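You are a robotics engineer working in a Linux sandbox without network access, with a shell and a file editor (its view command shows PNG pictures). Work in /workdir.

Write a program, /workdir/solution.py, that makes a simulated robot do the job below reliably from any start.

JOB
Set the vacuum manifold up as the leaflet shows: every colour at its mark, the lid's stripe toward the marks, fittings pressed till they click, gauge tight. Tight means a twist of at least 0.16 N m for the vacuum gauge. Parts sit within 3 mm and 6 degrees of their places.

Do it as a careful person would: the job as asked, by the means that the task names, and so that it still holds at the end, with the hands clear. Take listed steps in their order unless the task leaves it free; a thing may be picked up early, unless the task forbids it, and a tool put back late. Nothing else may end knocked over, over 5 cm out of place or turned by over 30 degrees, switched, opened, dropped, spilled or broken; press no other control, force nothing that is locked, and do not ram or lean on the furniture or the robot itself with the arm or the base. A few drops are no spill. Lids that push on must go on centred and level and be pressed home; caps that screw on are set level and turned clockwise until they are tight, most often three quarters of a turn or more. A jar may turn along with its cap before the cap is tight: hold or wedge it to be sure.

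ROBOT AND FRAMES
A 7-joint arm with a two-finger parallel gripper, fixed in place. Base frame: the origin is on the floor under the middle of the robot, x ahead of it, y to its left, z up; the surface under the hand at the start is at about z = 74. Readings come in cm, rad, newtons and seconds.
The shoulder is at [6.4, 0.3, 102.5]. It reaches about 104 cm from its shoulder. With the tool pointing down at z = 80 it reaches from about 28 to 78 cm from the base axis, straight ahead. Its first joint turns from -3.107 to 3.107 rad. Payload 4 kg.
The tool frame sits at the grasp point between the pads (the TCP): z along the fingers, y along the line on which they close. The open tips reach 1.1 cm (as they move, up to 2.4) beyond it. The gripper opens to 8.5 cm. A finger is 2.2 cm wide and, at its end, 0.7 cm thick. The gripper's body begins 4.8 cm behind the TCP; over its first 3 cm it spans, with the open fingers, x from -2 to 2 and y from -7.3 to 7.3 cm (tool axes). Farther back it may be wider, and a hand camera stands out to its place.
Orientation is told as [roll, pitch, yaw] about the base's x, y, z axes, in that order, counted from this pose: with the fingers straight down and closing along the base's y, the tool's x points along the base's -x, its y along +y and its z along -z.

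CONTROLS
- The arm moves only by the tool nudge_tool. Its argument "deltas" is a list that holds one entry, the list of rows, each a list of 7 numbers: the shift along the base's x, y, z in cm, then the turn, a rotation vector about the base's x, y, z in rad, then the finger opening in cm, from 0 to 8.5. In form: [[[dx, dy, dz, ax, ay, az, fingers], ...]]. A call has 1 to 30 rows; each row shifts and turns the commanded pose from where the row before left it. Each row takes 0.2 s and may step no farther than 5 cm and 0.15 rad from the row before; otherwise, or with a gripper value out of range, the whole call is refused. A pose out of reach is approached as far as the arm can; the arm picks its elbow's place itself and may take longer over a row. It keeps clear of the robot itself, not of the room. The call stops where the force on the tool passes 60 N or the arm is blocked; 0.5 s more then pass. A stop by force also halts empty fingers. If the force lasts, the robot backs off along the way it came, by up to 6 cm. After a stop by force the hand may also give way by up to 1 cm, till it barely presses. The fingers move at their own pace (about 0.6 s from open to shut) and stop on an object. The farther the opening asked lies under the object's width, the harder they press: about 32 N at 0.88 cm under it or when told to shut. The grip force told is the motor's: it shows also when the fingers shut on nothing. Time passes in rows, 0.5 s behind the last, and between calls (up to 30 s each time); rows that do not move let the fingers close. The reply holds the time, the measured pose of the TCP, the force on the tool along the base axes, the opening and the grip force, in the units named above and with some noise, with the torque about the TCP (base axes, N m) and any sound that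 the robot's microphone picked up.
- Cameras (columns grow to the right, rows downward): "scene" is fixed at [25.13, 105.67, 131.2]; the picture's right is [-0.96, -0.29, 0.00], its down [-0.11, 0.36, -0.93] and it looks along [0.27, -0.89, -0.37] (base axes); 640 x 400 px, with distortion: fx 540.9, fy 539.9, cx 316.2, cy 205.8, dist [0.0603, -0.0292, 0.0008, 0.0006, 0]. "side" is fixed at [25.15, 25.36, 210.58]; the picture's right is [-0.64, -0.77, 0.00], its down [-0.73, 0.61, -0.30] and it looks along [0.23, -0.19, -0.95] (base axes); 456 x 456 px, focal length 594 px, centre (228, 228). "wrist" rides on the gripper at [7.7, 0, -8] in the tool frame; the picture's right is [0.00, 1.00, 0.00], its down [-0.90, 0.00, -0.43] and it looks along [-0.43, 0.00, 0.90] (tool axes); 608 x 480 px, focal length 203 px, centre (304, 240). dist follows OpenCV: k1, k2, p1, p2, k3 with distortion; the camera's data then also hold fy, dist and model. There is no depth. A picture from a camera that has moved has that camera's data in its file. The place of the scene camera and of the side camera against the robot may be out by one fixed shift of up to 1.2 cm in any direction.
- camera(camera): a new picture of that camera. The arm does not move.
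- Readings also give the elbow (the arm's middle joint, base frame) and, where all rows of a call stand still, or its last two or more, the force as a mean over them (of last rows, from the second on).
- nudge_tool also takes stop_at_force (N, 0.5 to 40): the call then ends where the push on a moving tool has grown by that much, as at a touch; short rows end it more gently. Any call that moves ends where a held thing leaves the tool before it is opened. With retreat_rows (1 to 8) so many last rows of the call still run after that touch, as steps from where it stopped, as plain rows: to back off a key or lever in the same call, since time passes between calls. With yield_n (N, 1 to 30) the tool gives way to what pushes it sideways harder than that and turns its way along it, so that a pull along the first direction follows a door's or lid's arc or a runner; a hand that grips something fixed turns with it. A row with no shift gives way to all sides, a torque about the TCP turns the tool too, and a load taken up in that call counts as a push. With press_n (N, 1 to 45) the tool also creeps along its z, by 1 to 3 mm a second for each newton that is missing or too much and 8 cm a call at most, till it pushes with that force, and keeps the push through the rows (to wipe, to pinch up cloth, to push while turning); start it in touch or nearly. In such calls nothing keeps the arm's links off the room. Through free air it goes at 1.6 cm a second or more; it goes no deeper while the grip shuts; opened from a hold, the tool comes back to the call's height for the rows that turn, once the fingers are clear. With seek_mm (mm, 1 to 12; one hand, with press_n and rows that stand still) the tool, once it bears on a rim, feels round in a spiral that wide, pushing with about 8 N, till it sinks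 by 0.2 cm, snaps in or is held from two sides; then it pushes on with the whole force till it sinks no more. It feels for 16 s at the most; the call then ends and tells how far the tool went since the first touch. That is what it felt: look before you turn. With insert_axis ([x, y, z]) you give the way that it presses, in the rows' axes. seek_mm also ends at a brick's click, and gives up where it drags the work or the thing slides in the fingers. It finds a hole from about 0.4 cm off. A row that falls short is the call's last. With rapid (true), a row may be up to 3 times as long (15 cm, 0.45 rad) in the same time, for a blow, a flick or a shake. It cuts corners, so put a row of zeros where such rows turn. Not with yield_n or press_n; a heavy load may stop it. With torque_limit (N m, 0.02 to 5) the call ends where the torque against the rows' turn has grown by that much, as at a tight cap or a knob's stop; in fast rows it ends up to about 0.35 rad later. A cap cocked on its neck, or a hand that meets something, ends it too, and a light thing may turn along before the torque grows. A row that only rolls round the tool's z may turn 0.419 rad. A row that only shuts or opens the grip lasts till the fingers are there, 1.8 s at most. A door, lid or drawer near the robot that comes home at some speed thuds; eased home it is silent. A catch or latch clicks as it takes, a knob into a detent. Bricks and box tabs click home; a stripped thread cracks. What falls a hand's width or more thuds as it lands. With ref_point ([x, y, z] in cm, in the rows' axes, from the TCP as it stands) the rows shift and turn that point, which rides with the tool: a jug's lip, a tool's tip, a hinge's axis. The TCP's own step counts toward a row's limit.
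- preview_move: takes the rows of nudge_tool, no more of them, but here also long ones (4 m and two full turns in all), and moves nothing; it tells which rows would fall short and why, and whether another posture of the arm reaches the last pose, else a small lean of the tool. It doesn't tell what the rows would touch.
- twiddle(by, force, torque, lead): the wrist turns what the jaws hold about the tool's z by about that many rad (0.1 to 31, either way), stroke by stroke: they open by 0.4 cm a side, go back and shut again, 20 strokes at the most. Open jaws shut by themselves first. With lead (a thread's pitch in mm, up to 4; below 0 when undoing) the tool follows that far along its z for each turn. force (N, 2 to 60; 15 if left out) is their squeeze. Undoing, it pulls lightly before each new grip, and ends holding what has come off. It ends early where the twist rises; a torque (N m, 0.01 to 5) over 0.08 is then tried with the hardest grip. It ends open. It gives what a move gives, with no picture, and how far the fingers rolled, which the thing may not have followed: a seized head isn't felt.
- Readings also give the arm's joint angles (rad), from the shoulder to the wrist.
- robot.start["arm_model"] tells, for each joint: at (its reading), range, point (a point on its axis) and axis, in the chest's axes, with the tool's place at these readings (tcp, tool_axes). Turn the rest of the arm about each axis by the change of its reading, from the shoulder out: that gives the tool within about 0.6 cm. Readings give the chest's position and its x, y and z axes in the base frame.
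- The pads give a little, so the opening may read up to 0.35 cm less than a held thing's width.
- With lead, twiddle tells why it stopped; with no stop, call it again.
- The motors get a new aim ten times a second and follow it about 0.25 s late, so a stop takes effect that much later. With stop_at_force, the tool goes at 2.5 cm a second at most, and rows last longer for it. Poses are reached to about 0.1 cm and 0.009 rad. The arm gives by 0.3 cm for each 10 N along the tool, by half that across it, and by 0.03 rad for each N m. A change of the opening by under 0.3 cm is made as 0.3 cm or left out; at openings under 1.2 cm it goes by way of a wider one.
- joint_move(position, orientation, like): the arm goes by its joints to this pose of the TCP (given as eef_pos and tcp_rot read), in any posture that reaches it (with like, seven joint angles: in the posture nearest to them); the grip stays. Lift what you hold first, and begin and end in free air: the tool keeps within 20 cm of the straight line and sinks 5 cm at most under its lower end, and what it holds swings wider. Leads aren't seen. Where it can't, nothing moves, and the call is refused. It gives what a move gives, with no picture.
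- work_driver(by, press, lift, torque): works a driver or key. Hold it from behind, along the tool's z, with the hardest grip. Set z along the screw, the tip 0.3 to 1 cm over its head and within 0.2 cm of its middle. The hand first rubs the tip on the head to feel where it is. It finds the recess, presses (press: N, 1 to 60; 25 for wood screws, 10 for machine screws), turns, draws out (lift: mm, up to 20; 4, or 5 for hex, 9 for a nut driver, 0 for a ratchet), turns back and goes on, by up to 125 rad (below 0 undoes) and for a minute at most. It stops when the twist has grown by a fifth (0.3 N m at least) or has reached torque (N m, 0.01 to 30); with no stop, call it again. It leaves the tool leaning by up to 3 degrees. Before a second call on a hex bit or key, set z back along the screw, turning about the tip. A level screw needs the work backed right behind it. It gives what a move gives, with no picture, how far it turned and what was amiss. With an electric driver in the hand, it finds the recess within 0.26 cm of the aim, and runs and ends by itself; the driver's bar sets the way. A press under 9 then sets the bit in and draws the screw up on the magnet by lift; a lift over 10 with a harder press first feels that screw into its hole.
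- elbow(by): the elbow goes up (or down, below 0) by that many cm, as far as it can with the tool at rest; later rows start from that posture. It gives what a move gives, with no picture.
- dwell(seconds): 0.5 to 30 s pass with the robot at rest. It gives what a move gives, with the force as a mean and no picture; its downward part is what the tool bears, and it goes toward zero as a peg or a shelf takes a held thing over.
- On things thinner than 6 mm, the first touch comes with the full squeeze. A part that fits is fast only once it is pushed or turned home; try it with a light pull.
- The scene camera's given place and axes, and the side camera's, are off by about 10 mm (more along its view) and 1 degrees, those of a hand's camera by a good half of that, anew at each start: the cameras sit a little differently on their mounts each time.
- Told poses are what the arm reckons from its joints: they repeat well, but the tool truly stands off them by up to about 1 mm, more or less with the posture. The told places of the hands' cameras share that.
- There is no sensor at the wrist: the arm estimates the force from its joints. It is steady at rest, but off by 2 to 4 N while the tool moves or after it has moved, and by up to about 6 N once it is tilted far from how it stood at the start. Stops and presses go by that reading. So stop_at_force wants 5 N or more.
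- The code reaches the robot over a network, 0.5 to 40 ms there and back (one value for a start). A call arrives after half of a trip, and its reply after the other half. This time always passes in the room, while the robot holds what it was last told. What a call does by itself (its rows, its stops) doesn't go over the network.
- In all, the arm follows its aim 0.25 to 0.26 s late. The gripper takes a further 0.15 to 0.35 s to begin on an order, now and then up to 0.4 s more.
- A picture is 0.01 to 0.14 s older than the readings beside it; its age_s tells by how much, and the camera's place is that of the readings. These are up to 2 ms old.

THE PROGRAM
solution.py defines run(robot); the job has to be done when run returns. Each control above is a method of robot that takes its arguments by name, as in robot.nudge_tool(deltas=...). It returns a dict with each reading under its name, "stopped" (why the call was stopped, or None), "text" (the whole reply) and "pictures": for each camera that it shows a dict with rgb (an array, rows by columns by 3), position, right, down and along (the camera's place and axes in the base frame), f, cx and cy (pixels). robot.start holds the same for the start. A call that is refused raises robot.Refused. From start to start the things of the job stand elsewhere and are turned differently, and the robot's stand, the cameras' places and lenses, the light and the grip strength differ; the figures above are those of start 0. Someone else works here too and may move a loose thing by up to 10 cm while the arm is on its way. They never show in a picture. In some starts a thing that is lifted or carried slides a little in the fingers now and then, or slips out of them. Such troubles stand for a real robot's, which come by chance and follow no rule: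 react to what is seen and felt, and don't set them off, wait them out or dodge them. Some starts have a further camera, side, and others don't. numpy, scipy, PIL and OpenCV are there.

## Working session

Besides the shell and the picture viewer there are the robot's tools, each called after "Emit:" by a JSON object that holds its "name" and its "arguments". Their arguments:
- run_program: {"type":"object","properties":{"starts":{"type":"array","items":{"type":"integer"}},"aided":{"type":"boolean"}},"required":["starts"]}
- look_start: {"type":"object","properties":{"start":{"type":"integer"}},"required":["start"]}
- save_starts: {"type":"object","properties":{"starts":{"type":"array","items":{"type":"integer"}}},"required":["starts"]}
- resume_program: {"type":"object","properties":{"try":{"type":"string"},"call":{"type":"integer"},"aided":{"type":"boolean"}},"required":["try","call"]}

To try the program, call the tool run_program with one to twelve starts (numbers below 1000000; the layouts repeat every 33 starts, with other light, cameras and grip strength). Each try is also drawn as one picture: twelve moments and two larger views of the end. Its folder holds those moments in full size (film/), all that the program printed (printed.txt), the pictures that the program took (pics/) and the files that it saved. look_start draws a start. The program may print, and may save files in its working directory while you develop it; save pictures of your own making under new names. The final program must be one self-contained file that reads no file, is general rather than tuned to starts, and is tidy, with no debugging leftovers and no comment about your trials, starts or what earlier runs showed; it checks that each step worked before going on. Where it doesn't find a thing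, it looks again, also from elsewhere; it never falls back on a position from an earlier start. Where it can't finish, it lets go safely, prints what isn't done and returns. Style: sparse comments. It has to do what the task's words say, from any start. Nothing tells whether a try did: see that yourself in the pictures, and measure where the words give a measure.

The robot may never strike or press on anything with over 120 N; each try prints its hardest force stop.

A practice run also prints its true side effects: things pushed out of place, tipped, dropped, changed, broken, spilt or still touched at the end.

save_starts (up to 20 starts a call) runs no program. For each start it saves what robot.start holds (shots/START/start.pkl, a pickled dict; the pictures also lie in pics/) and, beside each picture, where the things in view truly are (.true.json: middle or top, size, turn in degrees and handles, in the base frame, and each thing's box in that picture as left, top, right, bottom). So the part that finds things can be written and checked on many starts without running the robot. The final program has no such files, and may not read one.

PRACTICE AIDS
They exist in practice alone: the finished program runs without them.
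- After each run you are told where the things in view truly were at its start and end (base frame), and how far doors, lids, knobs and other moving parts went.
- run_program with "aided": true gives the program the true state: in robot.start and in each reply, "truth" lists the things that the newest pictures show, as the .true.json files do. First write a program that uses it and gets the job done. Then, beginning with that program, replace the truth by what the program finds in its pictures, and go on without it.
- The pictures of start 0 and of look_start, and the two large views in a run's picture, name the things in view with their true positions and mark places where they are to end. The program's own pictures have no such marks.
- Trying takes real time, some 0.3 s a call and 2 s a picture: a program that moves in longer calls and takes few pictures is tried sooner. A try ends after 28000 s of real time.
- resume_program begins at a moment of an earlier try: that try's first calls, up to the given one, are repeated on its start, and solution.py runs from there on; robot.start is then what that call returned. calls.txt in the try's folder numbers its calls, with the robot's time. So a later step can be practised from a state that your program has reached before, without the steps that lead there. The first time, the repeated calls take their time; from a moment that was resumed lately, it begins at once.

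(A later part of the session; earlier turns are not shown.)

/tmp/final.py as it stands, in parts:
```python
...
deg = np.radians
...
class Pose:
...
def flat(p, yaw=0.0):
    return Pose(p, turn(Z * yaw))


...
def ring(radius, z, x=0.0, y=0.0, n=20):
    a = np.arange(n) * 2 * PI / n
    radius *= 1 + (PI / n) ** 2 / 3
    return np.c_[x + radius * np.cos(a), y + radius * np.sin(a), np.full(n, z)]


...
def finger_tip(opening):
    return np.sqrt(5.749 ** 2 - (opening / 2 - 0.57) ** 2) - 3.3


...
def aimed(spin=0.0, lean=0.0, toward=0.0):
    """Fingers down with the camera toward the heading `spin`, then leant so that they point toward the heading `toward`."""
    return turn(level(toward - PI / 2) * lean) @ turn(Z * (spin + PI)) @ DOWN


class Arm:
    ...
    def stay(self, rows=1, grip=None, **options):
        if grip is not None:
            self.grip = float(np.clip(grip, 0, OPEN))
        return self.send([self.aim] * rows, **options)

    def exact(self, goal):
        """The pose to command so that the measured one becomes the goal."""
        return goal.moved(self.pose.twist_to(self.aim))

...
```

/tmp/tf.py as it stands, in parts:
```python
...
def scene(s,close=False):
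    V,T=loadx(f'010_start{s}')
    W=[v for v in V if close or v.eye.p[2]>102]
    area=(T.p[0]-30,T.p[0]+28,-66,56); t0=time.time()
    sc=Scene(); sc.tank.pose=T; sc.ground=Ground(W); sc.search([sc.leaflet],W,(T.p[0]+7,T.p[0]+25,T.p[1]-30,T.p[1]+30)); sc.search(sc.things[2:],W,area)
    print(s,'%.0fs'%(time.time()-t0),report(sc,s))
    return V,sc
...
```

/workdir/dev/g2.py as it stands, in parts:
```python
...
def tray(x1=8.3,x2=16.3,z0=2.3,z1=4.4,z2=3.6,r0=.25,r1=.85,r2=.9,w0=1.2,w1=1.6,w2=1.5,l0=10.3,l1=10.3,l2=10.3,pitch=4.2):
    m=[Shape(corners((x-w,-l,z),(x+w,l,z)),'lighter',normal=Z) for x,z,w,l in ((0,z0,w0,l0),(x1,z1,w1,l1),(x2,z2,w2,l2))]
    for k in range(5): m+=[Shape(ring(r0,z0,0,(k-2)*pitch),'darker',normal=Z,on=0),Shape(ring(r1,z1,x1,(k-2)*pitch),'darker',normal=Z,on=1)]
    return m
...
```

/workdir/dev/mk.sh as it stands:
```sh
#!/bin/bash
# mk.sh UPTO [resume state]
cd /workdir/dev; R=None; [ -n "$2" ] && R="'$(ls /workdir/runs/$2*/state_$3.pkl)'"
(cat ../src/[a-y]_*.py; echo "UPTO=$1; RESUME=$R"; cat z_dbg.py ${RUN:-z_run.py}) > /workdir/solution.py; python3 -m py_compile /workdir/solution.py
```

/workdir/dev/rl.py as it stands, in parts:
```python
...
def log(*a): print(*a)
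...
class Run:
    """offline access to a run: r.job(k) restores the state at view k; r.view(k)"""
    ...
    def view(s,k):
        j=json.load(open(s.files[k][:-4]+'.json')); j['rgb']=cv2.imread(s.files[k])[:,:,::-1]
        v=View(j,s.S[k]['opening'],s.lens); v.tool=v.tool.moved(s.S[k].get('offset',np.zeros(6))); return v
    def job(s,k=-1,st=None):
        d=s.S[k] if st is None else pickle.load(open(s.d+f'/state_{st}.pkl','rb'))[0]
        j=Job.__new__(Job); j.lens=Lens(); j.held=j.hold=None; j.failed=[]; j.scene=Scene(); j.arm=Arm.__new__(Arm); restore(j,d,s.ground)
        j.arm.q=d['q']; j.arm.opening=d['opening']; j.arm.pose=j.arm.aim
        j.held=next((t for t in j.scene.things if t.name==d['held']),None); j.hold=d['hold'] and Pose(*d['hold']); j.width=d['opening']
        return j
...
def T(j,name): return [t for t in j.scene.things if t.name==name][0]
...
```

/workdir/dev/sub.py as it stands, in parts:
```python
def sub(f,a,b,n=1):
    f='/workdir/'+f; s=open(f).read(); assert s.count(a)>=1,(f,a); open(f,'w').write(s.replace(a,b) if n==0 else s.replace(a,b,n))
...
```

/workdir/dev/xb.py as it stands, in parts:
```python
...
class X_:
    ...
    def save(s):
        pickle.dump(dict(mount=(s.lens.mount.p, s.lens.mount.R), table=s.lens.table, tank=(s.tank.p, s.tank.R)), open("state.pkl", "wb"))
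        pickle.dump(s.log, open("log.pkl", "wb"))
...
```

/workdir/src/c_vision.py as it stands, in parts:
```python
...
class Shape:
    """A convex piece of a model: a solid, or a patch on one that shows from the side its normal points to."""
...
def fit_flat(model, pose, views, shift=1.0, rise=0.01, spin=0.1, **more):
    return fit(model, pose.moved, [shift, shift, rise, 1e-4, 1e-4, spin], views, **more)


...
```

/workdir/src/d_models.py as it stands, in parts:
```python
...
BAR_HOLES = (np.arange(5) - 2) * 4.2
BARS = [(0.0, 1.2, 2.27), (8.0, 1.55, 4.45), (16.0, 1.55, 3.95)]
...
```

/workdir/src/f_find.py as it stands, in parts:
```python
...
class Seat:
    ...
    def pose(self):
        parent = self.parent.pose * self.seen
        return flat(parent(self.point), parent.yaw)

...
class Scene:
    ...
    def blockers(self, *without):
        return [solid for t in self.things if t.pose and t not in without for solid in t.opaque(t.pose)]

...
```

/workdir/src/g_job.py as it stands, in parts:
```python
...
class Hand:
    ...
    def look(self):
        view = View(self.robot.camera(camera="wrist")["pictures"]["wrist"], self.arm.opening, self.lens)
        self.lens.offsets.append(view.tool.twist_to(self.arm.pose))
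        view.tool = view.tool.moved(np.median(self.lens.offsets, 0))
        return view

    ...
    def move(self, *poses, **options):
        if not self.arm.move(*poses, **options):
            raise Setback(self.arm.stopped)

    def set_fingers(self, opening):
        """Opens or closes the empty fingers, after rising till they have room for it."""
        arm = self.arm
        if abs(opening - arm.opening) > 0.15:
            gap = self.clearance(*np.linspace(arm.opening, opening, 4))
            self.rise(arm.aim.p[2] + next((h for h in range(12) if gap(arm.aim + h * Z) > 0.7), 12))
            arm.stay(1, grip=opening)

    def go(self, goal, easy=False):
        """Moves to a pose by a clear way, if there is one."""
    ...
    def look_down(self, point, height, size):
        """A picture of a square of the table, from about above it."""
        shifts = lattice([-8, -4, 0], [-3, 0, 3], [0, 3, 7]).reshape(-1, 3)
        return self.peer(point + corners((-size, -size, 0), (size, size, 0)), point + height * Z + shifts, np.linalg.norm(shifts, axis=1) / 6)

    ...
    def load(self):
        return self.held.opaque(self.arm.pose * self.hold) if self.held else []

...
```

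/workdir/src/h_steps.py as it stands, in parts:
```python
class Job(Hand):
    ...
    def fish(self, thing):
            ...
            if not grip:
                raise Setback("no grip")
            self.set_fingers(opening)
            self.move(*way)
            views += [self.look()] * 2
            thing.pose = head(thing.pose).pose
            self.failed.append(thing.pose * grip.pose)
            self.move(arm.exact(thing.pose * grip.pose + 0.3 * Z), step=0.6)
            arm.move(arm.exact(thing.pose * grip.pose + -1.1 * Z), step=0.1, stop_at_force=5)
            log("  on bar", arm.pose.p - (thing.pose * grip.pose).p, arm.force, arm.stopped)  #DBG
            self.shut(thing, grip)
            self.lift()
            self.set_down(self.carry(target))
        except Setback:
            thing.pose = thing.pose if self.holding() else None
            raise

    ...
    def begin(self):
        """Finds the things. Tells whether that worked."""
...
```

```bash
cd /workdir; python3 - <<'E'
from PIL import Image
import glob
ims=[Image.open(f'runs/037_start52/pics/{n}_wrist.png') for n in (822,827,839,857)]
W=Image.new('RGB',(1216,960))
for k,i in enumerate(ims): W.paste(i,((k%2)*608,(k//2)*480))
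W.save('v/a.png')
E
sed -n 5,16p runs/037_start52/replies.txt | cut -c1-420
```

```text
775 nudge_tool {} 5 clock: 1323.5 | eef_pos: [65.84, 27.2, 86.68] | tcp_rot: [0.002, 0.0, 1.873] | force: [-0.7, 1.6, 0.0] | torque: [-0.44, -0.16, 0.06] | opening: 8.51 | gripper_force: 0.0 | joint angles: [0.222, 1.072, -0.634, 0.806, 0.557, 1.393, -1.939] | elbow: [41.98, 7.49, 122.89] | joints allow a turn about the tool's z of: [1.222, -5.236] | chest position: [-0.0, 0.03, 102.47] | chest axes: [[1.0, 0.0001, 0
776 camera {'camera': 'wrist'} 0 taken
777 nudge_tool {} 1 clock: 1325.4 | eef_pos: [65.87, 27.21, 86.7] | tcp_rot: [0.002, 0.001, 1.874] | force: [0.6, 1.0, 0.2] | mean force: [0.61, 0.88, 0.22] | torque: [-0.34, 0.0, 0.07] | opening: 2.28 | gripper_force: 0.1 | joint angles: [0.223, 1.073, -0.634, 0.803, 0.557, 1.395, -1.939] | elbow: [41.98, 7.49, 122.89] | joints allow a turn about the tool's z of: [1.222, -5.236] | chest position: [-0.0, 0.03, 102.47
778 nudge_tool {} 30 clock: 1331.9 | eef_pos: [64.06, 15.2, 84.95] | tcp_rot: [0.0, 0.004, -1.049] | force: [-0.3, 1.8, 0.7] | torque: [-0.42, -0.2, 0.13] | opening: 2.28 | gripper_force: 0.0 | joint angles: [-0.195, 1.168, -1.213, 1.147, 1.052, 1.436, 1.251] | elbow: [43.61, -8.39, 119.51] | joints allow a turn about the tool's z of: [5.411, -1.92] | chest position: [-0.0, 0.03, 102.47] | chest axes: [[1.0, 0.0, 0.0
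779 camera {'camera': 'wrist'} 0 taken
780 nudge_tool {} 6 clock: 1333.7 | eef_pos: [63.95, 15.35, 81.45] | tcp_rot: [-0.002, 0.002, -1.042] | force: [-0.2, 1.8, 1.5] | torque: [-0.34, -0.12, 0.28] | opening: 2.28 | gripper_force: 0.1 | joint angles: [-0.194, 1.208, -1.178, 1.182, 1.075, 1.374, 1.234] | elbow: [44.19, -8.51, 118.01] | joints allow a turn about the tool's z of: [5.411, -1.92] | chest position: [-0.0, 0.03, 102.47] | chest axes: [[1.0, 0.0,
781 nudge_tool {'stop_at_force': 5} 14 clock: 1336.1 | eef_pos: [63.95, 15.38, 80.93] | tcp_rot: [0.0, -0.007, -1.044] | force: [0.9, 2.5, 1.8] | torque: [-0.55, 0.09, 0.1] | opening: 2.28 | gripper_force: 0.0 | joint angles: [-0.19, 1.21, -1.168, 1.192, 1.082, 1.361, 1.225] | elbow: [44.29, -8.3, 117.9] | joints allow a turn about the tool's z of: [5.411, -1.92] | chest position: [-0.0, 0.03, 102.47] | chest axes: [
782 nudge_tool {} 1 clock: 1337.2 | eef_pos: [63.97, 15.37, 81.01] | tcp_rot: [0.0, -0.007, -1.044] | force: [0.0, 2.3, 2.3] | mean force: [0.42, 2.41, 1.98] | torque: [-0.44, 0.01, 0.09] | opening: 0.0 | gripper_force: 30.3 | joint angles: [-0.19, 1.208, -1.168, 1.19, 1.082, 1.363, 1.225] | elbow: [44.2, -8.3, 118.02] | joints allow a turn about the tool's z of: [5.411, -1.92] | chest position: [-0.0, 0.03, 102.47] 
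783 nudge_tool {} 1 clock: 1338.5 | eef_pos: [63.99, 15.39, 81.01] | tcp_rot: [0.005, -0.007, -1.044] | force: [1.0, 3.2, 2.7] | mean force: [0.35, 2.25, 2.59] | torque: [-0.54, 0.0, 0.05] | opening: 0.0 | gripper_force: 25.6 | joint angles: [-0.192, 1.206, -1.168, 1.196, 1.084, 1.358, 1.222] | elbow: [44.21, -8.4, 118.0] | joints allow a turn about the tool's z of: [5.411, -1.92] | chest position: [-0.0, 0.03, 102.4
784 nudge_tool {} 2 clock: 1339.4 | eef_pos: [63.92, 15.38, 88.04] | tcp_rot: [0.005, -0.007, -1.044] | force: [0.0, 2.5, -0.4] | torque: [-0.49, -0.13, -0.06] | opening: 0.61 | gripper_force: 0.0 | joint angles: [-0.183, 1.11, -1.196, 1.124, 1.002, 1.464, 1.276] | elbow: [42.59, -7.71, 121.7] | joints allow a turn about the tool's z of: [5.411, -1.745] | chest position: [-0.0, 0.03, 102.47] | chest axes: [[1.0, 0.0,
785 nudge_tool {} 1 clock: 1341.2 | eef_pos: [63.98, 15.36, 87.99] | tcp_rot: [0.004, -0.003, -1.04] | force: [0.9, 1.6, -0.5] | mean force: [0.49, 1.94, 0.01] | torque: [-0.28, 0.07, -0.1] | opening: 8.47 | gripper_force: 0.0 | joint angles: [-0.187, 1.122, -1.218, 1.119, 1.019, 1.478, 1.274] | elbow: [42.8, -7.88, 121.31] | joints allow a turn about the tool's z of: [5.411, -1.745] | chest position: [-0.0, 0.03, 10
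786 nudge_tool {} 3 clock: 1342.7 | eef_pos: [63.95, 15.36, 100.03] | tcp_rot: [0.005, -0.002, -1.04] | force: [-0.3, 1.3, 1.4] | torque: [-0.44, -0.02, -0.02] | opening: 8.47 | gripper_force: 0.0 | joint angles: [-0.126, 0.995, -1.26, 0.885, 0.942, 1.712, 1.388] | elbow: [40.58, -5.31, 125.9] | joints allow a turn about the tool's z of: [4.887, -1.745] | chest position: [-0.0, 0.03, 102.47] | chest axes: [[1.0, 0.0,
```

View /workdir/v/a.png

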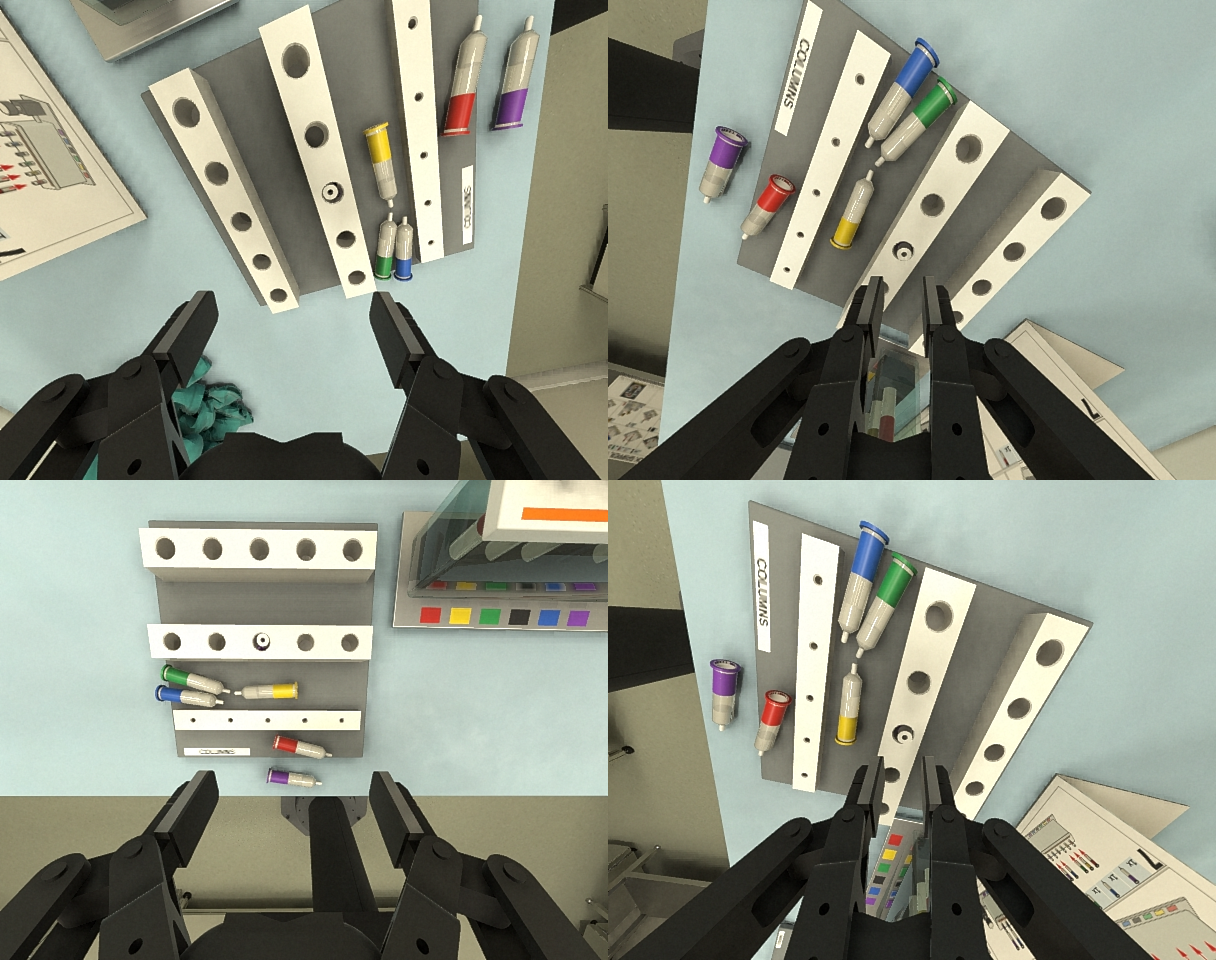

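```bash
cd /workdir; cat src/e_arm.py; cat dev/sub.py; cat dev/rl.py | head -60
```

```text
# ---------------------------------------------------------------- the arm

SHOULDER = np.array([6.0, 0.0, 102.49])
UPPER, FORE, HAND = 42.08, 31.44, 30.95
Q_HIGH = np.array([3.054, 2.199, 3.054, 2.53, 3.054, 2.042, 3.054])
Q_LOW = np.array([-3.054, -2.199, -3.054, 0.035, -3.054, -2.042, -3.054])
OPEN, REACH = 8.5, 88.0


def axis_turns(angles, i, j):
    M = np.tile(np.eye(3), (len(angles), 1, 1))
    M[:, i, i], M[:, j, j], M[:, j, i], M[:, i, j] = np.cos(angles), np.cos(angles), np.sin(angles), -np.sin(angles)
    return M


def wrist(pose):
    return pose.p - HAND * pose.R[:, 2] - SHOULDER


def postures(pose, swivel=np.linspace(-0.9, 0.9, 19)):
    """Joint angles that reach a tool pose, for each elbow swivel and both wrist branches."""
    d = np.linalg.norm(wrist(pose))
    if not 25 < d < UPPER + FORE - 0.6:
        return np.zeros((0, 7)), np.zeros(0)
    u = wrist(pose) / d
    along = (UPPER ** 2 - FORE ** 2 + d * d) / (2 * d)
    up = unit(Z - u[2] * u)
    elbow = along * u + np.sqrt(UPPER ** 2 - along ** 2) * (np.outer(np.cos(swivel), up) + np.outer(np.sin(swivel), np.cross(u, up)))
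    q1, q2 = np.arctan2(elbow[:, 1], elbow[:, 0]), np.arccos(elbow[:, 2] / UPPER)
    A = axis_turns(q1, 0, 1) @ axis_turns(q2, 2, 0)
    fore = np.einsum("nji,nj->ni", A, (d * u - elbow) / FORE)
    q3, q4 = np.arctan2(-fore[:, 1], fore[:, 0]), np.arccos(np.clip(fore[:, 2], -1, 1))
    M = (A @ axis_turns(-q3, 0, 1) @ axis_turns(q4, 2, 0)).transpose(0, 2, 1) @ (pose.R * [-1, -1, 1])
    q5, q6, q7 = -np.arctan2(M[:, 1, 2], M[:, 0, 2]), np.arccos(np.clip(M[:, 2, 2], -1, 1)), -np.arctan2(M[:, 2, 1], -M[:, 2, 0])
    return np.r_[np.c_[q1, q2, q3, q4, q5, q6, q7], np.c_[q1, q2, q3, q4, wrap(q5 + PI), -q6, wrap(q7 + PI)]], np.r_[swivel, swivel]


def room(q):
    return np.minimum(q - Q_LOW, Q_HIGH - q).min(-1)


def forward(q):
    """The tool's pose and the Jacobian at these joint angles."""
    R, p, axes, points = np.eye(3), SHOULDER, [], []
    for axis, length, angle in zip((Z, Y, -Z, Y, -Z, Y, -Z), (0, 0, UPPER, 0, FORE, 0, HAND), q):
        axes.append(R @ axis), points.append(p)
        R = R @ turn(axis * angle)
        p = p + length * R[:, 2]
    return Pose(p, R * [-1, -1, 1]), np.r_[np.cross(axes, p - np.array(points)).T / 30, np.transpose(axes)]


def sample(poses, step=2.5, swing=0.13):
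    out = []
    for a, b in zip(poses, poses[1:]):
        twist = a.twist_to(b)
        n = int(max(np.linalg.norm(twist[:3]) / step, np.linalg.norm(twist[3:]) / swing)) + 1
        out += [a.moved(twist * (k + 1) / n) for k in range(n)]
    return out


def track(q, poses):
    """The joint angles that the arm ends with after following the poses, or None if it cannot follow them."""
    least = min(0.06, room(q) - 0.02)
    for goal in sample([forward(q)[0], *poses]) + [poses[-1]]:
        pose, J = forward(q)
        step = J.T @ np.linalg.solve(J @ J.T + 1e-6 * np.eye(6), pose.twist_to(goal) / (30, 30, 30, 1, 1, 1))
        q = q + step
        if room(q) < least or q[3] < 0.2 or np.abs(step).max() > 0.45:
            return None
    return q


def aimed(spin=0.0, lean=0.0, toward=0.0):
    """Fingers down with the camera toward the heading `spin`, then leant so that they point toward the heading `toward`."""
    return turn(level(toward - PI / 2) * lean) @ turn(Z * (spin + PI)) @ DOWN


class Arm:
    """The robot's moves. `pose` is the measured pose of the tool and `aim` the commanded one."""

    def __init__(self, robot):
        self.robot, self.grip, self.clicked = robot, OPEN, False
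        self.read(robot.start)

    def read(self, reply, aim=None):
        self.reply, self.stopped = reply, reply["stopped"]
        self.pose = Pose(reply["eef_pos"], Rotation.from_euler("xyz", reply["tcp_rot"]).as_matrix() @ DOWN)
        self.q, self.opening, self.force = np.array(reply["joint angles"]), reply["opening"], np.array(reply["force"])
        for sound in re.findall("snap|click|pop", str(reply.get("heard"))):
            self.clicked = sound != "pop"
        log("  HEARD", reply["heard"]) if "heard" in reply else 0  #DBG
        self.aim = self.pose if aim is None or self.stopped else aim
        return not self.stopped

    def send(self, poses, **options):
        for i in range(0, len(poses), 30):
            part = poses[i:i + 30]
            rows = [[*map(float, a.twist_to(b)), self.grip] for a, b in zip([self.aim] + part, part)]
            if not self.read(self.robot.nudge_tool(deltas=[rows], **options), None if "press_n" in options else part[-1]):
                return False
        return True

    def move(self, *poses, step=4.0, swing=0.14, grip=None, **options):
        if grip is not None:
            self.grip = float(np.clip(grip, 0, OPEN))
        rows = []
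        for before, a, b in zip((self.aim, self.aim) + poses, (self.aim,) + poses, poses):
            corner = (a.p - before.p) @ (b.p - a.p) < 0.9 * np.linalg.norm(a.p - before.p) * np.linalg.norm(b.p - a.p)
            rows += rows[-1:] * int(corner) + sample([a, b], step, swing)
        return self.send(rows, **options)

    def stay(self, rows=1, grip=None, **options):
        if grip is not None:
            self.grip = float(np.clip(grip, 0, OPEN))
        return self.send([self.aim] * rows, **options)

    def exact(self, goal):
        """The pose to command so that the measured one becomes the goal."""
        return goal.moved(self.pose.twist_to(self.aim))

    def jump(self, pose, q):
        angles = Rotation.from_matrix(pose.R @ DOWN).as_euler("xyz")
        try:
            return self.read(self.robot.joint_move(position=pose.p.tolist(), orientation=angles.tolist(), like=q.tolist()), pose)
        except self.robot.Refused:
            return False


def reachable(pose):
    q = postures(pose, np.array([-0.5, 0, 0.5]))[0]
    return len(q) > 0 and room(q).max() > 0.12


def drawn_in(pose):
    """The pose, shifted toward the base as far as it takes to be well in reach."""
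    x, y, z = wrist(pose)
    return pose + np.array([x, y, 0]) * min(0, np.sqrt(max(71.5 ** 2 - z * z, 0)) / np.hypot(x, y) - 1)


def leanings(point, spin):
    """Turns of a hand whose fingers come down at a point: upright or leant away from the base, at least as far as it takes to be in reach."""
    outward, excess = heading(point - SHOULDER), np.linalg.norm(wrist(Pose(point + 2 * Z, DOWN))) - 71.6
    if excess < 0:
        return [aimed(spin, lean, outward) for lean in deg([0, 7, 14])]
    return [aimed(spin, excess / HAND / np.cos(a) + more, outward + a) for a, more in deg([(0, 0), (-25, 0), (25, 0), (-50, 0), (50, 0), (0, 7)])]


def eased(pose):
    """The pose, leant away from the base by up to four degrees if it takes that to be in reach."""
    for lean in deg(np.arange(0, 4.1, 0.5)):
        leant = pose * Pose(1.7 * Z, turn(level(heading(pose.p - SHOULDER) - PI / 2) @ pose.R * lean)) * Pose(-1.7 * Z)
        if np.linalg.norm(wrist(leant)) < 71.9 and np.linalg.norm(wrist(leant + 3.5 * Z)) < 72.6:
            break
    return leant


def routes(start, goal, gap):
    """Ways from one pose to another along which gap(pose) stays safe, the shortest first."""
    tight = [(end.p, gap(end) - 0.1) for end in (start, goal)]

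    def safe(pose):
        return gap(pose) > min([1.2] + [least + 0.25 * max(0, np.linalg.norm((pose.p - p)[:2]) - 1) for p, least in tight])

    w = rotvec(goal.R @ start.R.T)
    turns = [[start.R, goal.R]]
    if np.linalg.norm(w) > 0.5:
        spin = 2 * np.arctan2(w[2] * np.tan(np.linalg.norm(w) / 2), np.linalg.norm(w))
        lean = rotvec(turn(-Z * spin) @ goal.R @ start.R.T)
        for whole in (spin, spin - 2 * PI * np.sign(spin)):
            turns.append([turn(Z * whole * t) @ turn(lean * t) @ start.R for t in np.linspace(0, 1, 7)])
        upright = [align(end.R[:, 2], -Z) @ end.R for end in (start, goal)]
        spin = rotvec(upright[1] @ upright[0].T)[2]
        for whole in (spin, spin - 2 * PI * np.sign(spin)):
            turns.append([start.R] + [turn(Z * whole * t) @ upright[0] for t in np.linspace(0, 1, 4)] + [goal.R])
    for rotations in turns:
        ways = []
        for rise in (None, 0, 3, 6, 10, 15):
            ends = [start.p, goal.p] if rise is None else [np.r_[e.p[:2], max(start.p[2], goal.p[2]) + rise] for e in (start, goal)]
            way = [Pose(ends[0] + (ends[1] - ends[0]) * k / (len(rotations) - 1), R) for k, R in enumerate(rotations)]
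            ways.append([drawn_in(pose) for pose in way if min(np.abs(end.twist_to(pose)).max() for end in (start, goal)) > 1e-6] + [goal])
        yield (way for way in ways if all(map(safe, sample([start, *way], 2.0))))


def plans(q, start, goal, gap, then=()):
    """Clear ways that the arm can follow, each with the joint angles at its end and after the poses `then`."""
    ends = []
    for ways in routes(start, goal, gap):
        for way in islice(ways, 1):
            end = track(q, way)
            if end is not None and then:
                end = track(end, list(then))
            if end is not None and all(np.abs(end - other).max() > 0.5 for other in ends):
                ends.append(end)
                yield way, end


def sub(f,a,b,n=1):
    f='/workdir/'+f; s=open(f).read(); assert s.count(a)>=1,(f,a); open(f,'w').write(s.replace(a,b) if n==0 else s.replace(a,b,n))
def between_(f,a,b,new):
    f='/workdir/'+f; s=open(f).read(); i=s.index(a); j=s.index(b,i) if b else len(s); open(f,'w').write(s[:i]+new+s[j:])
A,B,C,D,E,F,G,H=['src/'+n+'.py' for n in 'a_head b_const c_vision d_models e_arm f_find g_job h_steps'.split()]
from lib import *
import json
exec(compile(open('/workdir/dev/z_dbg.py').read().split('_look =')[0].replace('def log(','def _log('),'dbg','exec'),globals())
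np.set_printoptions(precision=2,suppress=True,linewidth=200)
def log(*a): print(*a)
import lib
class Run:
    """offline access to a run: r.job(k) restores the state at view k; r.view(k)"""
    def __init__(s,name):
        s.d=glob.glob(f'/workdir/runs/{name}')[0]; s.S=pickle.load(open(s.d+'/views.pkl','rb'))
        s.files=sorted(glob.glob(s.d+'/pics/*_wrist.png'),key=lambda f:int(os.path.basename(f).split('_')[0]))[-len(s.S):]
        st=sorted(glob.glob(s.d+'/state_*.pkl')); s.ground=pickle.load(open(st[0],'rb'))[1] if st else None
        s.lens=Lens(); s.lens.mount=Pose(*s.S[-1]['mount']); s.lens.table=s.S[-1]['table']
    def view(s,k):
        j=json.load(open(s.files[k][:-4]+'.json')); j['rgb']=cv2.imread(s.files[k])[:,:,::-1]
        v=View(j,s.S[k]['opening'],s.lens); v.tool=v.tool.moved(s.S[k].get('offset',np.zeros(6))); return v
    def job(s,k=-1,st=None):
        d=s.S[k] if st is None else pickle.load(open(s.d+f'/state_{st}.pkl','rb'))[0]
        j=Job.__new__(Job); j.lens=Lens(); j.held=j.hold=None; j.failed=[]; j.scene=Scene(); j.arm=Arm.__new__(Arm); restore(j,d,s.ground)
        j.arm.q=d['q']; j.arm.opening=d['opening']; j.arm.pose=j.arm.aim
        j.held=next((t for t in j.scene.things if t.name==d['held']),None); j.hold=d['hold'] and Pose(*d['hold']); j.width=d['opening']
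        return j
    def draw(s,k,centre=None,half=(130,100),zoom=2,st=None):
        v=s.view(k); j=s.job(k if st is None else st); it=[(t.model,v.tool*j.hold if t is j.held else t.pose) for t in j.scene.things if t.pose and t.model]
        if isinstance(centre,str): t=[t for t in j.scene.things if t.name==centre][0]; centre=v.tool(j.hold(t.pivot)) if t is j.held else t.centre
        if centre is None: centre=v.tool((0,0,2))
        im=draw(v,it,centre,half,zoom); cv2.putText(im,str(k),(4,18),0,0.6,(0,0,255),2); return im
def T(j,name): return [t for t in j.scene.things if t.name==name][0]
if __name__=='__main__':
    # rl.py RUN cols zoom half centre|- views...
    r=Run(sys.argv[1]); z=float(sys.argv[3]); h=int(sys.argv[4]); c=None if sys.argv[5]=='-' else sys.argv[5]
    mont([r.draw(int(k.split(':')[0]),c,(h,int(h*.8)),z,int(k.split(':')[1]) if ':' in k else None) for k in sys.argv[6:]],int(sys.argv[2]),'/workdir/v/a.png')
```

```bash
cd /workdir/dev; python3 - <<'E'
from sub import *
sub(H,'''            arm.move(arm.exact(thing.pose * grip.pose + -1.1 * Z), step=0.1, stop_at_force=5)
            log("  on bar", arm.pose.p - (thing.pose * grip.pose).p, arm.force, arm.stopped)  #DBG
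''','''            arm.move(arm.exact(thing.pose * grip.pose + -1.1 * Z), step=0.1, stop_at_force=5)
            log("  on bar", arm.pose.p - (thing.pose * grip.pose).p, arm.force, arm.stopped)  #DBG
            self.move(arm.aim + -0.35 * Z, step=0.12)
            log("  on bar", arm.pose.p - (thing.pose * grip.pose).p, arm.force, arm.stopped)  #DBG
''')
E
./mk.sh 5 036_start52 770
python3 - <<'E'
from rl import *
r=Run('037_start52'); j=r.job(0); t=T(j,'purple stopcock'); tray=j.scene.parts_tray
vs=[r.view(k) for k in range(9)]
for sel in ([0,1,2],[3,4,5],[6,7,8],range(9)):
    v=[vs[k] for k in sel]
    f=fit_flat(t.head,flat((63.97,15.36,75.4)),v,shift=0.2,rise=0.5,spin=1e-4,play=0.3)
    g=fit_flat([Shape(ring(0.8,4.45,8,y),'darker',normal=Z) for y in BAR_HOLES],tray.pose,v,shift=0.2,rise=0.5,spin=0.02,play=0.3)
    print(f.pose.p+3.18*Z,f.score,g.pose((8,0,4.45)),g.score)
E
```

```text
[63.95 15.33 78.5 ] 0.8628807584089293 [63.8  15.48 78.36] 0.8090305812255263
[63.98 15.37 78.56] 0.8087607165603741 [63.83 15.52 78.44] 0.8686870937526563
[63.96 15.33 78.51] 0.8122699061942292 [63.81 15.49 78.4 ] 0.857912090222445
[63.96 15.34 78.52] 0.8169603155696659 [63.81 15.49 78.41] 0.8333779823713673
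```

Emit:
{"name": "resume_program", "arguments": {"try": "036_start52", "call": 770}}

```text
start 52: the program ran to its end; ended at 1399 s after 51 calls; force stops 0; side effects: none; picture: runs/038_start52/film.png
truly, at the start (base frame, cm): manifold tank middle [71.3, -13.9, 79.1], turned -91.0 degrees; collection rack middle [75.7, -46.2, 79.0], turned 76.0 degrees; manifold lid middle [64.7, -46.0, 76.4], turned -96.0 degrees; red collection tube middle [71.7, 19.7, 79.2], turned -90.0 degrees; yellow collection tube middle [71.7, 7.1, 79.2], turned -90.0 degrees; green collection tube middle [71.7, 15.5, 79.2], turned -90.0 degrees; blue collection tube middle [71.7, 23.9, 79.2], turned -90.0 degrees; purple collection tube middle [71.7, 11.3, 79.2], turned -90.0 degrees; red stopcock middle [51.9, 26.0, 75.6], turned 156.0 degrees; red filter column middle [52.2, 11.5, 75.9], turned -23.0 degrees; yellow stopcock middle [67.3, 19.3, 75.6], turned -127.0 degrees; yellow filter column middle [58.9, 15.7, 75.9], turned 11.0 degrees; green stopcock middle [48.8, 23.5, 74.6], turned 38.0 degrees; green filter column middle [59.9, 23.1, 75.9], turned 171.0 degrees; blanking plug middle [49.4, -20.7, 74.6], turned 141.0 degrees; blue stopcock middle [45.8, 17.6, 74.5], turned -179.0 degrees
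truly, at the end (base frame, cm): manifold tank middle [71.3, -13.9, 79.1], turned -91.0 degrees; collection rack middle [71.8, -10.7, 79.3], turned 89.0 degrees; manifold lid middle [71.6, -10.7, 84.9], turned -91.0 degrees; red collection tube middle [72.0, -2.5, 79.5], turned 134.0 degrees; yellow collection tube middle [71.9, -5.7, 79.5], turned 119.0 degrees; green collection tube middle [71.8, -9.1, 79.5], turned -1.0 degrees; blue collection tube middle [71.8, -15.7, 79.5], turned 104.0 degrees; purple collection tube middle [71.6, -19.0, 79.5], turned -46.0 degrees; red stopcock middle [71.4, -2.5, 87.1], turned -91.0 degrees; red filter column middle [52.2, 11.4, 75.9], turned -24.0 degrees; yellow stopcock middle [71.3, -5.8, 87.1], turned -92.0 degrees; yellow filter column middle [58.9, 15.7, 75.9], turned 11.0 degrees; green stopcock middle [71.3, -9.1, 87.1], turned -93.0 degrees; green filter column middle [59.9, 23.1, 75.9], turned 171.0 degrees; blanking plug middle [71.5, -12.4, 86.7], turned 130.0 degrees; blue stopcock middle [71.2, -15.7, 87.1], turned -91.0 degrees
Not done: purple stopcock, red column, yellow column, green column, blue column, purple column
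```

```bash
cd /workdir; cat runs/038_start52/log.txt | cut -c1-200; grep -n "^78[0-4]" runs/038_start52/replies.txt | cut -c1-330;  python3 - <<'E'
from PIL import Image
import glob
fs=sorted(glob.glob('runs/038_start52/pics/*.png'))
print(fs)
import json,numpy as np
W=Image.new('RGB',(1200,1200))
for k,f in enumerate(fs[:9]):
    j=json.load(open(f[:-4]+'.json')); d=np.array([63.9,15.4,78.45])-j['position']
    u=j['cx']+j['f']*(d@j['right'])/(d@j['along']); v=j['cy']+j['f']*(d@j['down'])/(d@j['along'])
    W.paste(Image.open(f).crop((int(u-25),int(v-25),int(u+25),int(v+25))).resize((400,400),Image.LANCZOS),((k%3)*400,(k//3)*400))
W.save('v/a.png')
E
```

```text
 770     0 purple stopcock trouble 0.2
 774  1322   look 0
 776  1323   look 1
 776  1323   sunk 0.91 [63.96 15.32 75.39]
 776  1323   grip cost 0.00 open 2.25 lean 0 [0.  0.  5.8] axis [ 0.  0. -1.] tried 1
 779  1330   look 2
 781  1334   on bar [-0.03 -0.02 -0.24] [0.1 1.8 0.9] stopped in row 10: the force on the tool changed by as much as was asked; the commanded pose now lies on the row's line, as far along as the tool 
 782  1336   on bar [-0.01 -0.01 -0.24] [-1.1  1.3  6.9] None
 783  1337   shut 0.00 of 1.15 30.7 [-1.5  2.3  6.9] None
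 783  1337   SETBACK the grip is not right
 785  1340 purple stopcock trouble 2.4
 792  1352   look 3
 794  1353   look 4
 794  1353   sunk 0.86 [63.95 15.37 75.39]
 794  1353   grip cost 0.00 open 2.25 lean 0 [0.  0.  5.8] axis [-0.  0. -1.] tried 1
 797  1359   look 5
 799  1364   on bar [ 0.03  0.03 -0.25] [1.6 1.3 1.6] stopped in row 12: the force on the tool changed by as much as was asked; the commanded pose now lies on the row's line, as far along as the tool 
 800  1365   on bar [ 0.01  0.04 -0.26] [0.1 1.3 6.4] None
 801  1366   shut 0.00 of 1.15 31.4 [0.4 1.7 6.5] None
 801  1366   SETBACK the grip is not right
 803  1369 purple stopcock trouble 4.6
 806  1372   look 6
 808  1373   look 7
 808  1373   sunk 0.75 [63.96 15.36 75.39]
 808  1373   grip cost 0.00 open 2.25 lean 0 [0.  0.  5.8] axis [-0. -0. -1.] tried 1
 811  1380   look 8
 813  1384   on bar [ 0.1  -0.02 -0.22] [0.5 2.6 2.2] stopped in row 10: the force on the tool changed by as much as was asked; the commanded pose now lies on the row's line, as far along as the tool 
 814  1385   on bar [ 0.12 -0.01 -0.22] [-1.3  2.1  7.7] None
 815  1387   shut 0.00 of 1.15 31.3 [-1.4  1.2  7.3] None
 815  1387   SETBACK the grip is not right
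 817  1389 MARK purple stopcock False real 71
 821  1399 MARK end real 78
10:780 nudge_tool {} 6 clock: 1332.0 | eef_pos: [63.9, 15.22, 81.41] | tcp_rot: [0.002, 0.002, -1.309] | force: [0.0, 2.7, 1.5] | torque: [-0.56, -0.14, 0.15] | opening: 2.28 | gripper_force: 0.1 | joint angles: [-0.194, 1.192, -1.152, 1.192, 1.052, 1.351, 0.974] | elbow: [44.0, -8.39, 118.6] | joints allow a turn about the tool
11:781 nudge_tool {'stop_at_force': 5} 14 clock: 1334.5 | eef_pos: [63.93, 15.31, 80.92] | tcp_rot: [0.002, 0.002, -1.309] | force: [0.1, 1.8, 0.9] | torque: [-0.41, 0.02, 0.14] | opening: 2.32 | gripper_force: 0.2 | joint angles: [-0.192, 1.197, -1.143, 1.194, 1.054, 1.342, 0.972] | elbow: [44.09, -8.3, 118.4] | joints allow a 
12:782 nudge_tool {} 3 clock: 1335.6 | eef_pos: [63.95, 15.32, 80.92] | tcp_rot: [0.002, 0.0, -1.309] | force: [-1.1, 1.3, 6.9] | torque: [-0.47, 0.16, 0.12] | opening: 2.32 | gripper_force: 0.6 | joint angles: [-0.19, 1.197, -1.141, 1.192, 1.054, 1.342, 0.972] | elbow: [44.1, -8.19, 118.4] | joints allow a turn about the tool's
13:783 nudge_tool {} 1 clock: 1337.3 | eef_pos: [64.03, 15.39, 80.98] | tcp_rot: [0.009, 0.0, -1.309] | force: [-1.5, 2.3, 6.9] | mean force: [-1.34, 1.56, 7.27] | torque: [-0.41, -0.21, 0.08] | opening: 0.0 | gripper_force: 30.7 | joint angles: [-0.19, 1.194, -1.143, 1.196, 1.056, 1.337, 0.97] | elbow: [44.0, -8.3, 118.5] | joi
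14:784 nudge_tool {} 1 clock: 1339.2 | eef_pos: [64.01, 15.37, 81.02] | tcp_rot: [0.007, 0.0, -1.309] | force: [0.3, 1.8, 0.8] | mean force: [-0.09, 2.27, 0.77] | torque: [-0.4, -0.02, 0.07] | opening: 0.61 | gripper_force: 0.0 | joint angles: [-0.19, 1.194, -1.141, 1.196, 1.054, 1.339, 0.97] | elbow: [44.0, -8.2, 118.5] | joint
['runs/038_start52/pics/823_wrist.png', 'runs/038_start52/pics/825_wrist.png', 'runs/038_start52/pics/828_wrist.png', 'runs/038_start52/pics/841_wrist.png', 'runs/038_start52/pics/843_wrist.png', 'runs/038_start52/pics/846_wrist.png', 'runs/038_start52/pics/855_wrist.png', 'runs/038_start52/pics/857_wrist.png', 'runs/038_start52/pics/860_wrist.png']
```

View /workdir/v/a.png

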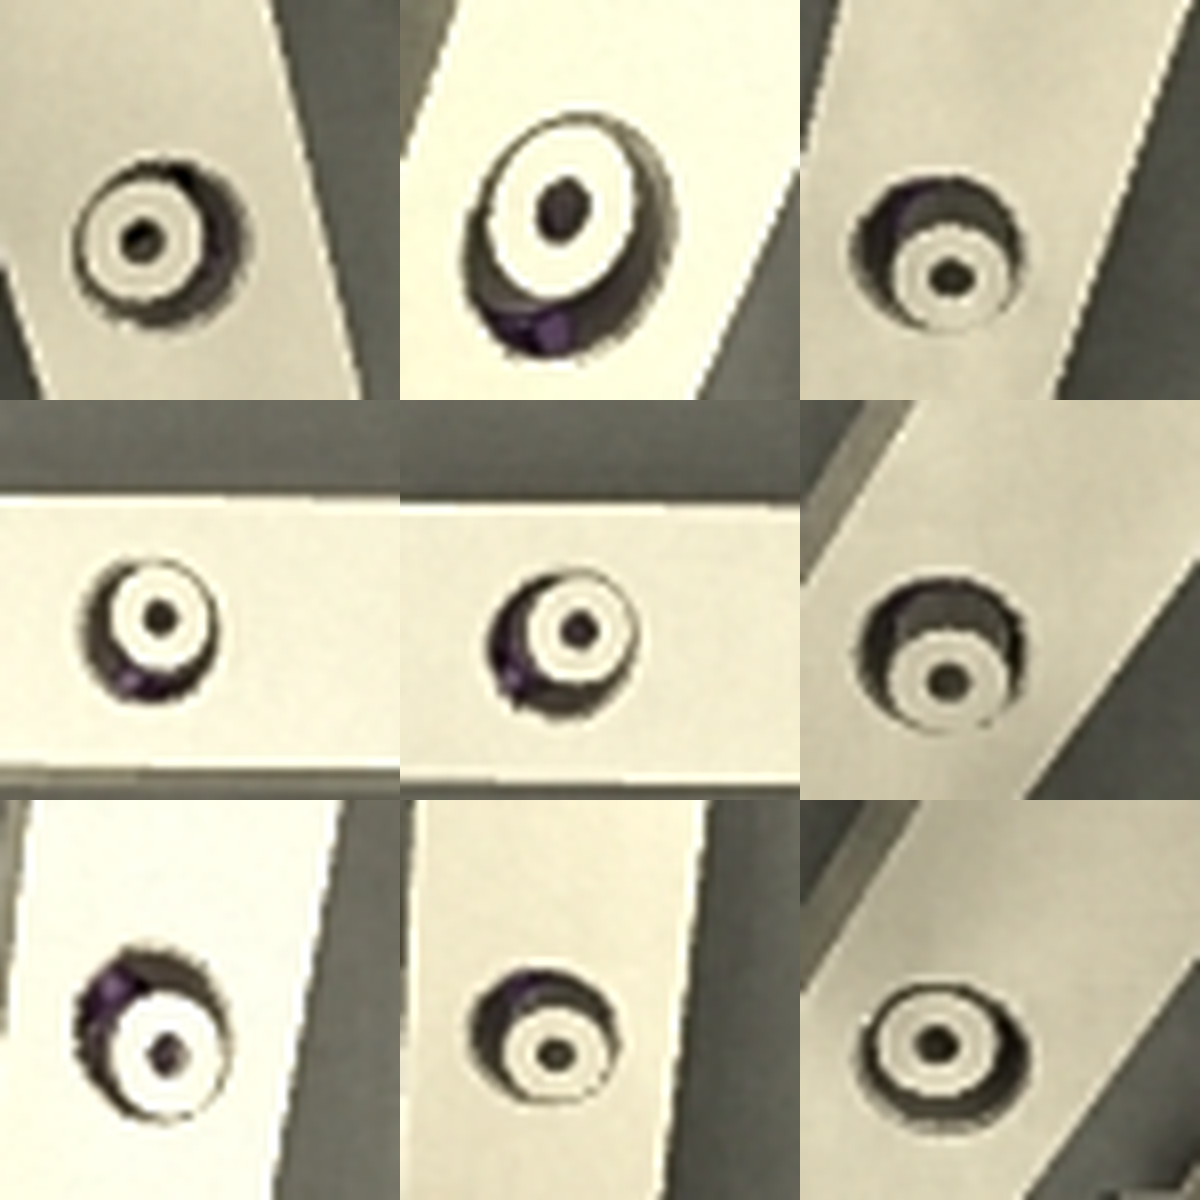

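```bash
cd /workdir/dev; grep -h "shut .* of 1.15" ../runs/036_start*/log.txt | awk '{print $4}' | sort | uniq -c; cat > r_fish.py <<'E'

KNOWN={'clock','eef_pos','tcp_rot','force','torque','opening','gripper_force','joint angles','elbow',"joints allow a turn about the tool's z of",'chest position','chest axes','text','pictures','mean force','truth'}
def run(robot):
    job = begin(robot, RESUME); self=job
    thing=[t for t in job.scene.stopcocks if not t.done][0]
    def rep(tag): log(tag, arm.pose.p, 'open', arm.opening, arm.reply['gripper_force'], arm.force, arm.stopped)
    try:
        arm, tray = self.arm, self.scene.parts_tray
        views = [self.look_down(tray.pose((x, y, 4)), 16, 8) for x, y in ((9, -4), (12, 4))]
        def head(pose,v=None):
            return fit_flat(thing.head, pose, v or views, shift=0.2, rise=0.05, spin=1e-4, blockers=self.scene.blockers(tray, thing), play=0.3)
        best = max((head(tray.pose * Pose((x, y, 1.4))) for x, _, _ in BARS[1:] for y in BAR_HOLES), key=merit)
        thing.pose=best.pose
        for ang,dz,seq in EXPS:
            R=aimed(deg(ang)); tool=Pose(thing.pose((0,0,3.18))+finger_tip(1.15)*Z,R)
            self.set_fingers(1.8); assert self.go(tool+3*Z)
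            views+=[self.look()]*2; thing.pose=head(thing.pose).pose; tool=Pose(thing.pose((0,0,3.18))+finger_tip(1.15)*Z,R)
            self.move(arm.exact(tool+0.4*Z),step=0.6); self.move(arm.exact(tool+0.4*Z)); rep('over')
            arm.move(arm.exact(tool+-1*Z),step=0.1,stop_at_force=5); rep('touch')
            self.move(arm.aim+-dz*Z,step=0.12); rep('press')
            for w in seq:
                arm.stay(2,grip=w); rep('close %.2f'%w)
            for k in range(3):
                self.move(arm.aim+(dz if k==0 else 0.3)*Z,step=0.1); rep('up')
            self.move(arm.aim+2.5*Z,step=0.3); rep('up'); self.look()
            if arm.reply['gripper_force']>2 and arm.opening>0.8: break
    except Exception:
        log(traceback.format_exc()); print(traceback.format_exc()[-150:])
EXPS=[(90,0.35,(1.1,)),(0,0.35,(1.02,)),(45,0.6,(1.08,)),(135,0.6,(0.95,))]
E
RUN=r_fish.py ./mk.sh 5 036_start52 770
```

```text
     17 1.04
      6 1.05
      3 1.07
      8 1.08
      2 1.09
     16 1.12
      5 1.13
      2 1.15
      1 1.25
```

Emit:
{"name": "resume_program", "arguments": {"try": "036_start52", "call": 770}}

```text
start 52: the program ran to its end; ended at 1395 s after 58 calls; force stops 0; side effects: none; picture: runs/039_start52/film.png
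truly, at the start (base frame, cm): manifold tank middle [71.3, -13.9, 79.1], turned -91.0 degrees; collection rack middle [75.7, -46.2, 79.0], turned 76.0 degrees; manifold lid middle [64.7, -46.0, 76.4], turned -96.0 degrees; red collection tube middle [71.7, 19.7, 79.2], turned -90.0 degrees; yellow collection tube middle [71.7, 7.1, 79.2], turned -90.0 degrees; green collection tube middle [71.7, 15.5, 79.2], turned -90.0 degrees; blue collection tube middle [71.7, 23.9, 79.2], turned -90.0 degrees; purple collection tube middle [71.7, 11.3, 79.2], turned -90.0 degrees; red stopcock middle [51.9, 26.0, 75.6], turned 156.0 degrees; red filter column middle [52.2, 11.5, 75.9], turned -23.0 degrees; yellow stopcock middle [67.3, 19.3, 75.6], turned -127.0 degrees; yellow filter column middle [58.9, 15.7, 75.9], turned 11.0 degrees; green stopcock middle [48.8, 23.5, 74.6], turned 38.0 degrees; green filter column middle [59.9, 23.1, 75.9], turned 171.0 degrees; blanking plug middle [49.4, -20.7, 74.6], turned 141.0 degrees; blue stopcock middle [45.8, 17.6, 74.5], turned -179.0 degrees
truly, at the end (base frame, cm): manifold tank middle [71.3, -13.9, 79.1], turned -91.0 degrees; collection rack middle [71.8, -10.7, 79.3], turned 89.0 degrees; manifold lid middle [71.6, -10.7, 84.9], turned -91.0 degrees; red collection tube middle [72.0, -2.5, 79.5], turned 134.0 degrees; yellow collection tube middle [71.9, -5.7, 79.5], turned 119.0 degrees; green collection tube middle [71.8, -9.1, 79.5], turned -1.0 degrees; blue collection tube middle [71.8, -15.7, 79.5], turned 104.0 degrees; purple collection tube middle [71.6, -19.0, 79.5], turned -46.0 degrees; red stopcock middle [71.4, -2.5, 87.1], turned -91.0 degrees; red filter column middle [52.2, 11.4, 75.9], turned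 -23.0 degrees; yellow stopcock middle [71.3, -5.8, 87.1], turned -92.0 degrees; yellow filter column middle [58.9, 15.7, 75.9], turned 11.0 degrees; green stopcock middle [71.3, -9.1, 87.1], turned -93.0 degrees; green filter column middle [59.9, 23.1, 75.9], turned 171.0 degrees; blanking plug middle [71.5, -12.4, 86.7], turned 130.0 degrees; blue stopcock middle [71.2, -15.7, 87.1], turned -91.0 degrees
```

```bash
cd /workdir; cat runs/039_start52/log.txt | cut -c1-120; cat > dev/crop.py <<'E'
from PIL import Image
import glob,sys,json,numpy as np
fs=sorted(glob.glob(f'/workdir/runs/{sys.argv[1]}/pics/*.png'))
P=np.array(eval(sys.argv[2])); h=int(sys.argv[3]) if len(sys.argv)>3 else 25
W=Image.new('RGB',(1200,300*((len(fs)+3)//4)))
for k,f in enumerate(fs):
    j=json.load(open(f[:-4]+'.json')); d=P-j['position']
    u=j['cx']+j['f']*(d@j['right'])/(d@j['along']); v=j['cy']+j['f']*(d@j['down'])/(d@j['along'])
    W.paste(Image.open(f).crop((int(u-h),int(v-h),int(u+h),int(v+h))).resize((300,300),Image.LANCZOS),((k%4)*300,(k//4)*300))
W.save('/workdir/v/a.png')
E
python3 dev/crop.py 039_start52 63.9,15.4,78.45 30
```

```text
 774  1322   look 0
 776  1323   look 1
 779  1330   look 2
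 781  1332 over [63.98 15.28 81.5 ] open 1.81 0.1 [0.3 1.1 0.8] None
 782  1334 touch [63.96 15.27 80.94] open 1.81 0.2 [0.4 1.6 1.5] stopped in row 11: the force on the tool changed by as 
 783  1336 press [63.99 15.28 80.94] open 1.84 0.7 [-1.   1.   7.2] None
 784  1337 close 1.10 [64.05 15.31 80.95] open 1.12 0.8 [-0.9  1.7  7.3] None
 785  1338 up [64.02 15.3  80.98] open 1.12 0.0 [-0.9  2.   1.9] None
 786  1339 up [63.97 15.29 81.21] open 1.12 0.0 [-0.3  2.2  0. ] None
 787  1340 up [63.96 15.3  81.49] open 1.12 0.1 [0.5 1.8 0.2] None
 788  1343 up [63.98 15.28 84.1 ] open 1.12 0.1 [0.  1.6 0.7] None
 789  1343   look 3
 792  1347   look 4
 794  1349 over [64.   15.32 81.44] open 1.84 0.1 [ 0.7  1.6 -0.1] None
 795  1351 touch [64.   15.29 80.96] open 1.84 0.1 [-0.4  1.7  1.5] stopped in row 8: the force on the tool changed by a
 796  1352 press [64.   15.3  80.96] open 1.84 0.0 [-2.   1.1  7.3] None
 797  1354 close 1.02 [64.09 15.33 81.01] open 0.8 1.6 [-0.5  1.1  7.9] None
 798  1356 up [64.04 15.31 81.02] open 0.87 0.0 [0.2 1.4 2.8] None
 799  1357 up [64.01 15.31 81.24] open 0.87 0.0 [0.7 1.3 1.7] None
 800  1358 up [63.99 15.29 81.5 ] open 0.87 0.1 [1.2 1.7 0.8] None
 801  1360 up [64.03 15.34 84.13] open 0.87 0.1 [-0.2  1.3  0. ] None
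 802  1360   look 5
 805  1364   look 6
 807  1366 over [63.95 15.35 81.44] open 1.81 0.0 [-0.5  2.1  0.5] None
 808  1368 touch [63.95 15.36 80.95] open 1.81 0.3 [0.5 2.5 2.2] stopped in row 9: the force on the tool changed by as m
 809  1370 press [63.98 15.35 80.94] open 1.81 0.0 [-2.4  1.7 10.8] None
 810  1371 close 1.08 [64.06 15.39 80.99] open 1.12 0.8 [-1.9  2.3 10. ] None
 811  1373 up [63.96 15.34 80.95] open 1.12 0.0 [0.  2.7 0.4] None
 812  1374 up [63.93 15.33 81.26] open 1.12 0.1 [0.6 2.4 0.2] None
 813  1375 up [63.94 15.32 81.58] open 1.12 0.1 [1.3 1.9 0.2] None
 814  1378 up [63.94 15.37 84.11] open 1.12 0.1 [0.6 1.2 0.4] None
 815  1378   look 7
 818  1382   look 8
 820  1384 over [63.95 15.43 81.23] open 1.81 0.1 [-0.8  1.5  1.5] None
 821  1386 touch [63.94 15.42 80.94] open 1.81 0.0 [0.7 0.4 2.2] stopped in row 8: the force on the tool changed by as m
 822  1388 press [63.96 15.47 80.93] open 1.84 0.2 [-2.  -0.2 10.6] None
 823  1389 close 0.95 [63.9  15.41 80.97] open 0.91 2.5 [-1.7  2.  10.5] None
 824  1391 up [63.88 15.4  81.02] open 0.87 0.5 [0.5 2.9 2.8] None
 825  1392 up [63.9  15.44 81.23] open 0.87 0.1 [0.9 1.5 0.9] None
 826  1393 up [63.91 15.38 81.53] open 0.87 0.2 [0.5 1.3 0.1] None
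 827  1395 up [63.96 15.41 84.11] open 0.87 0.0 [1.9 2.9 0.5] None
 828  1395   look 9
```

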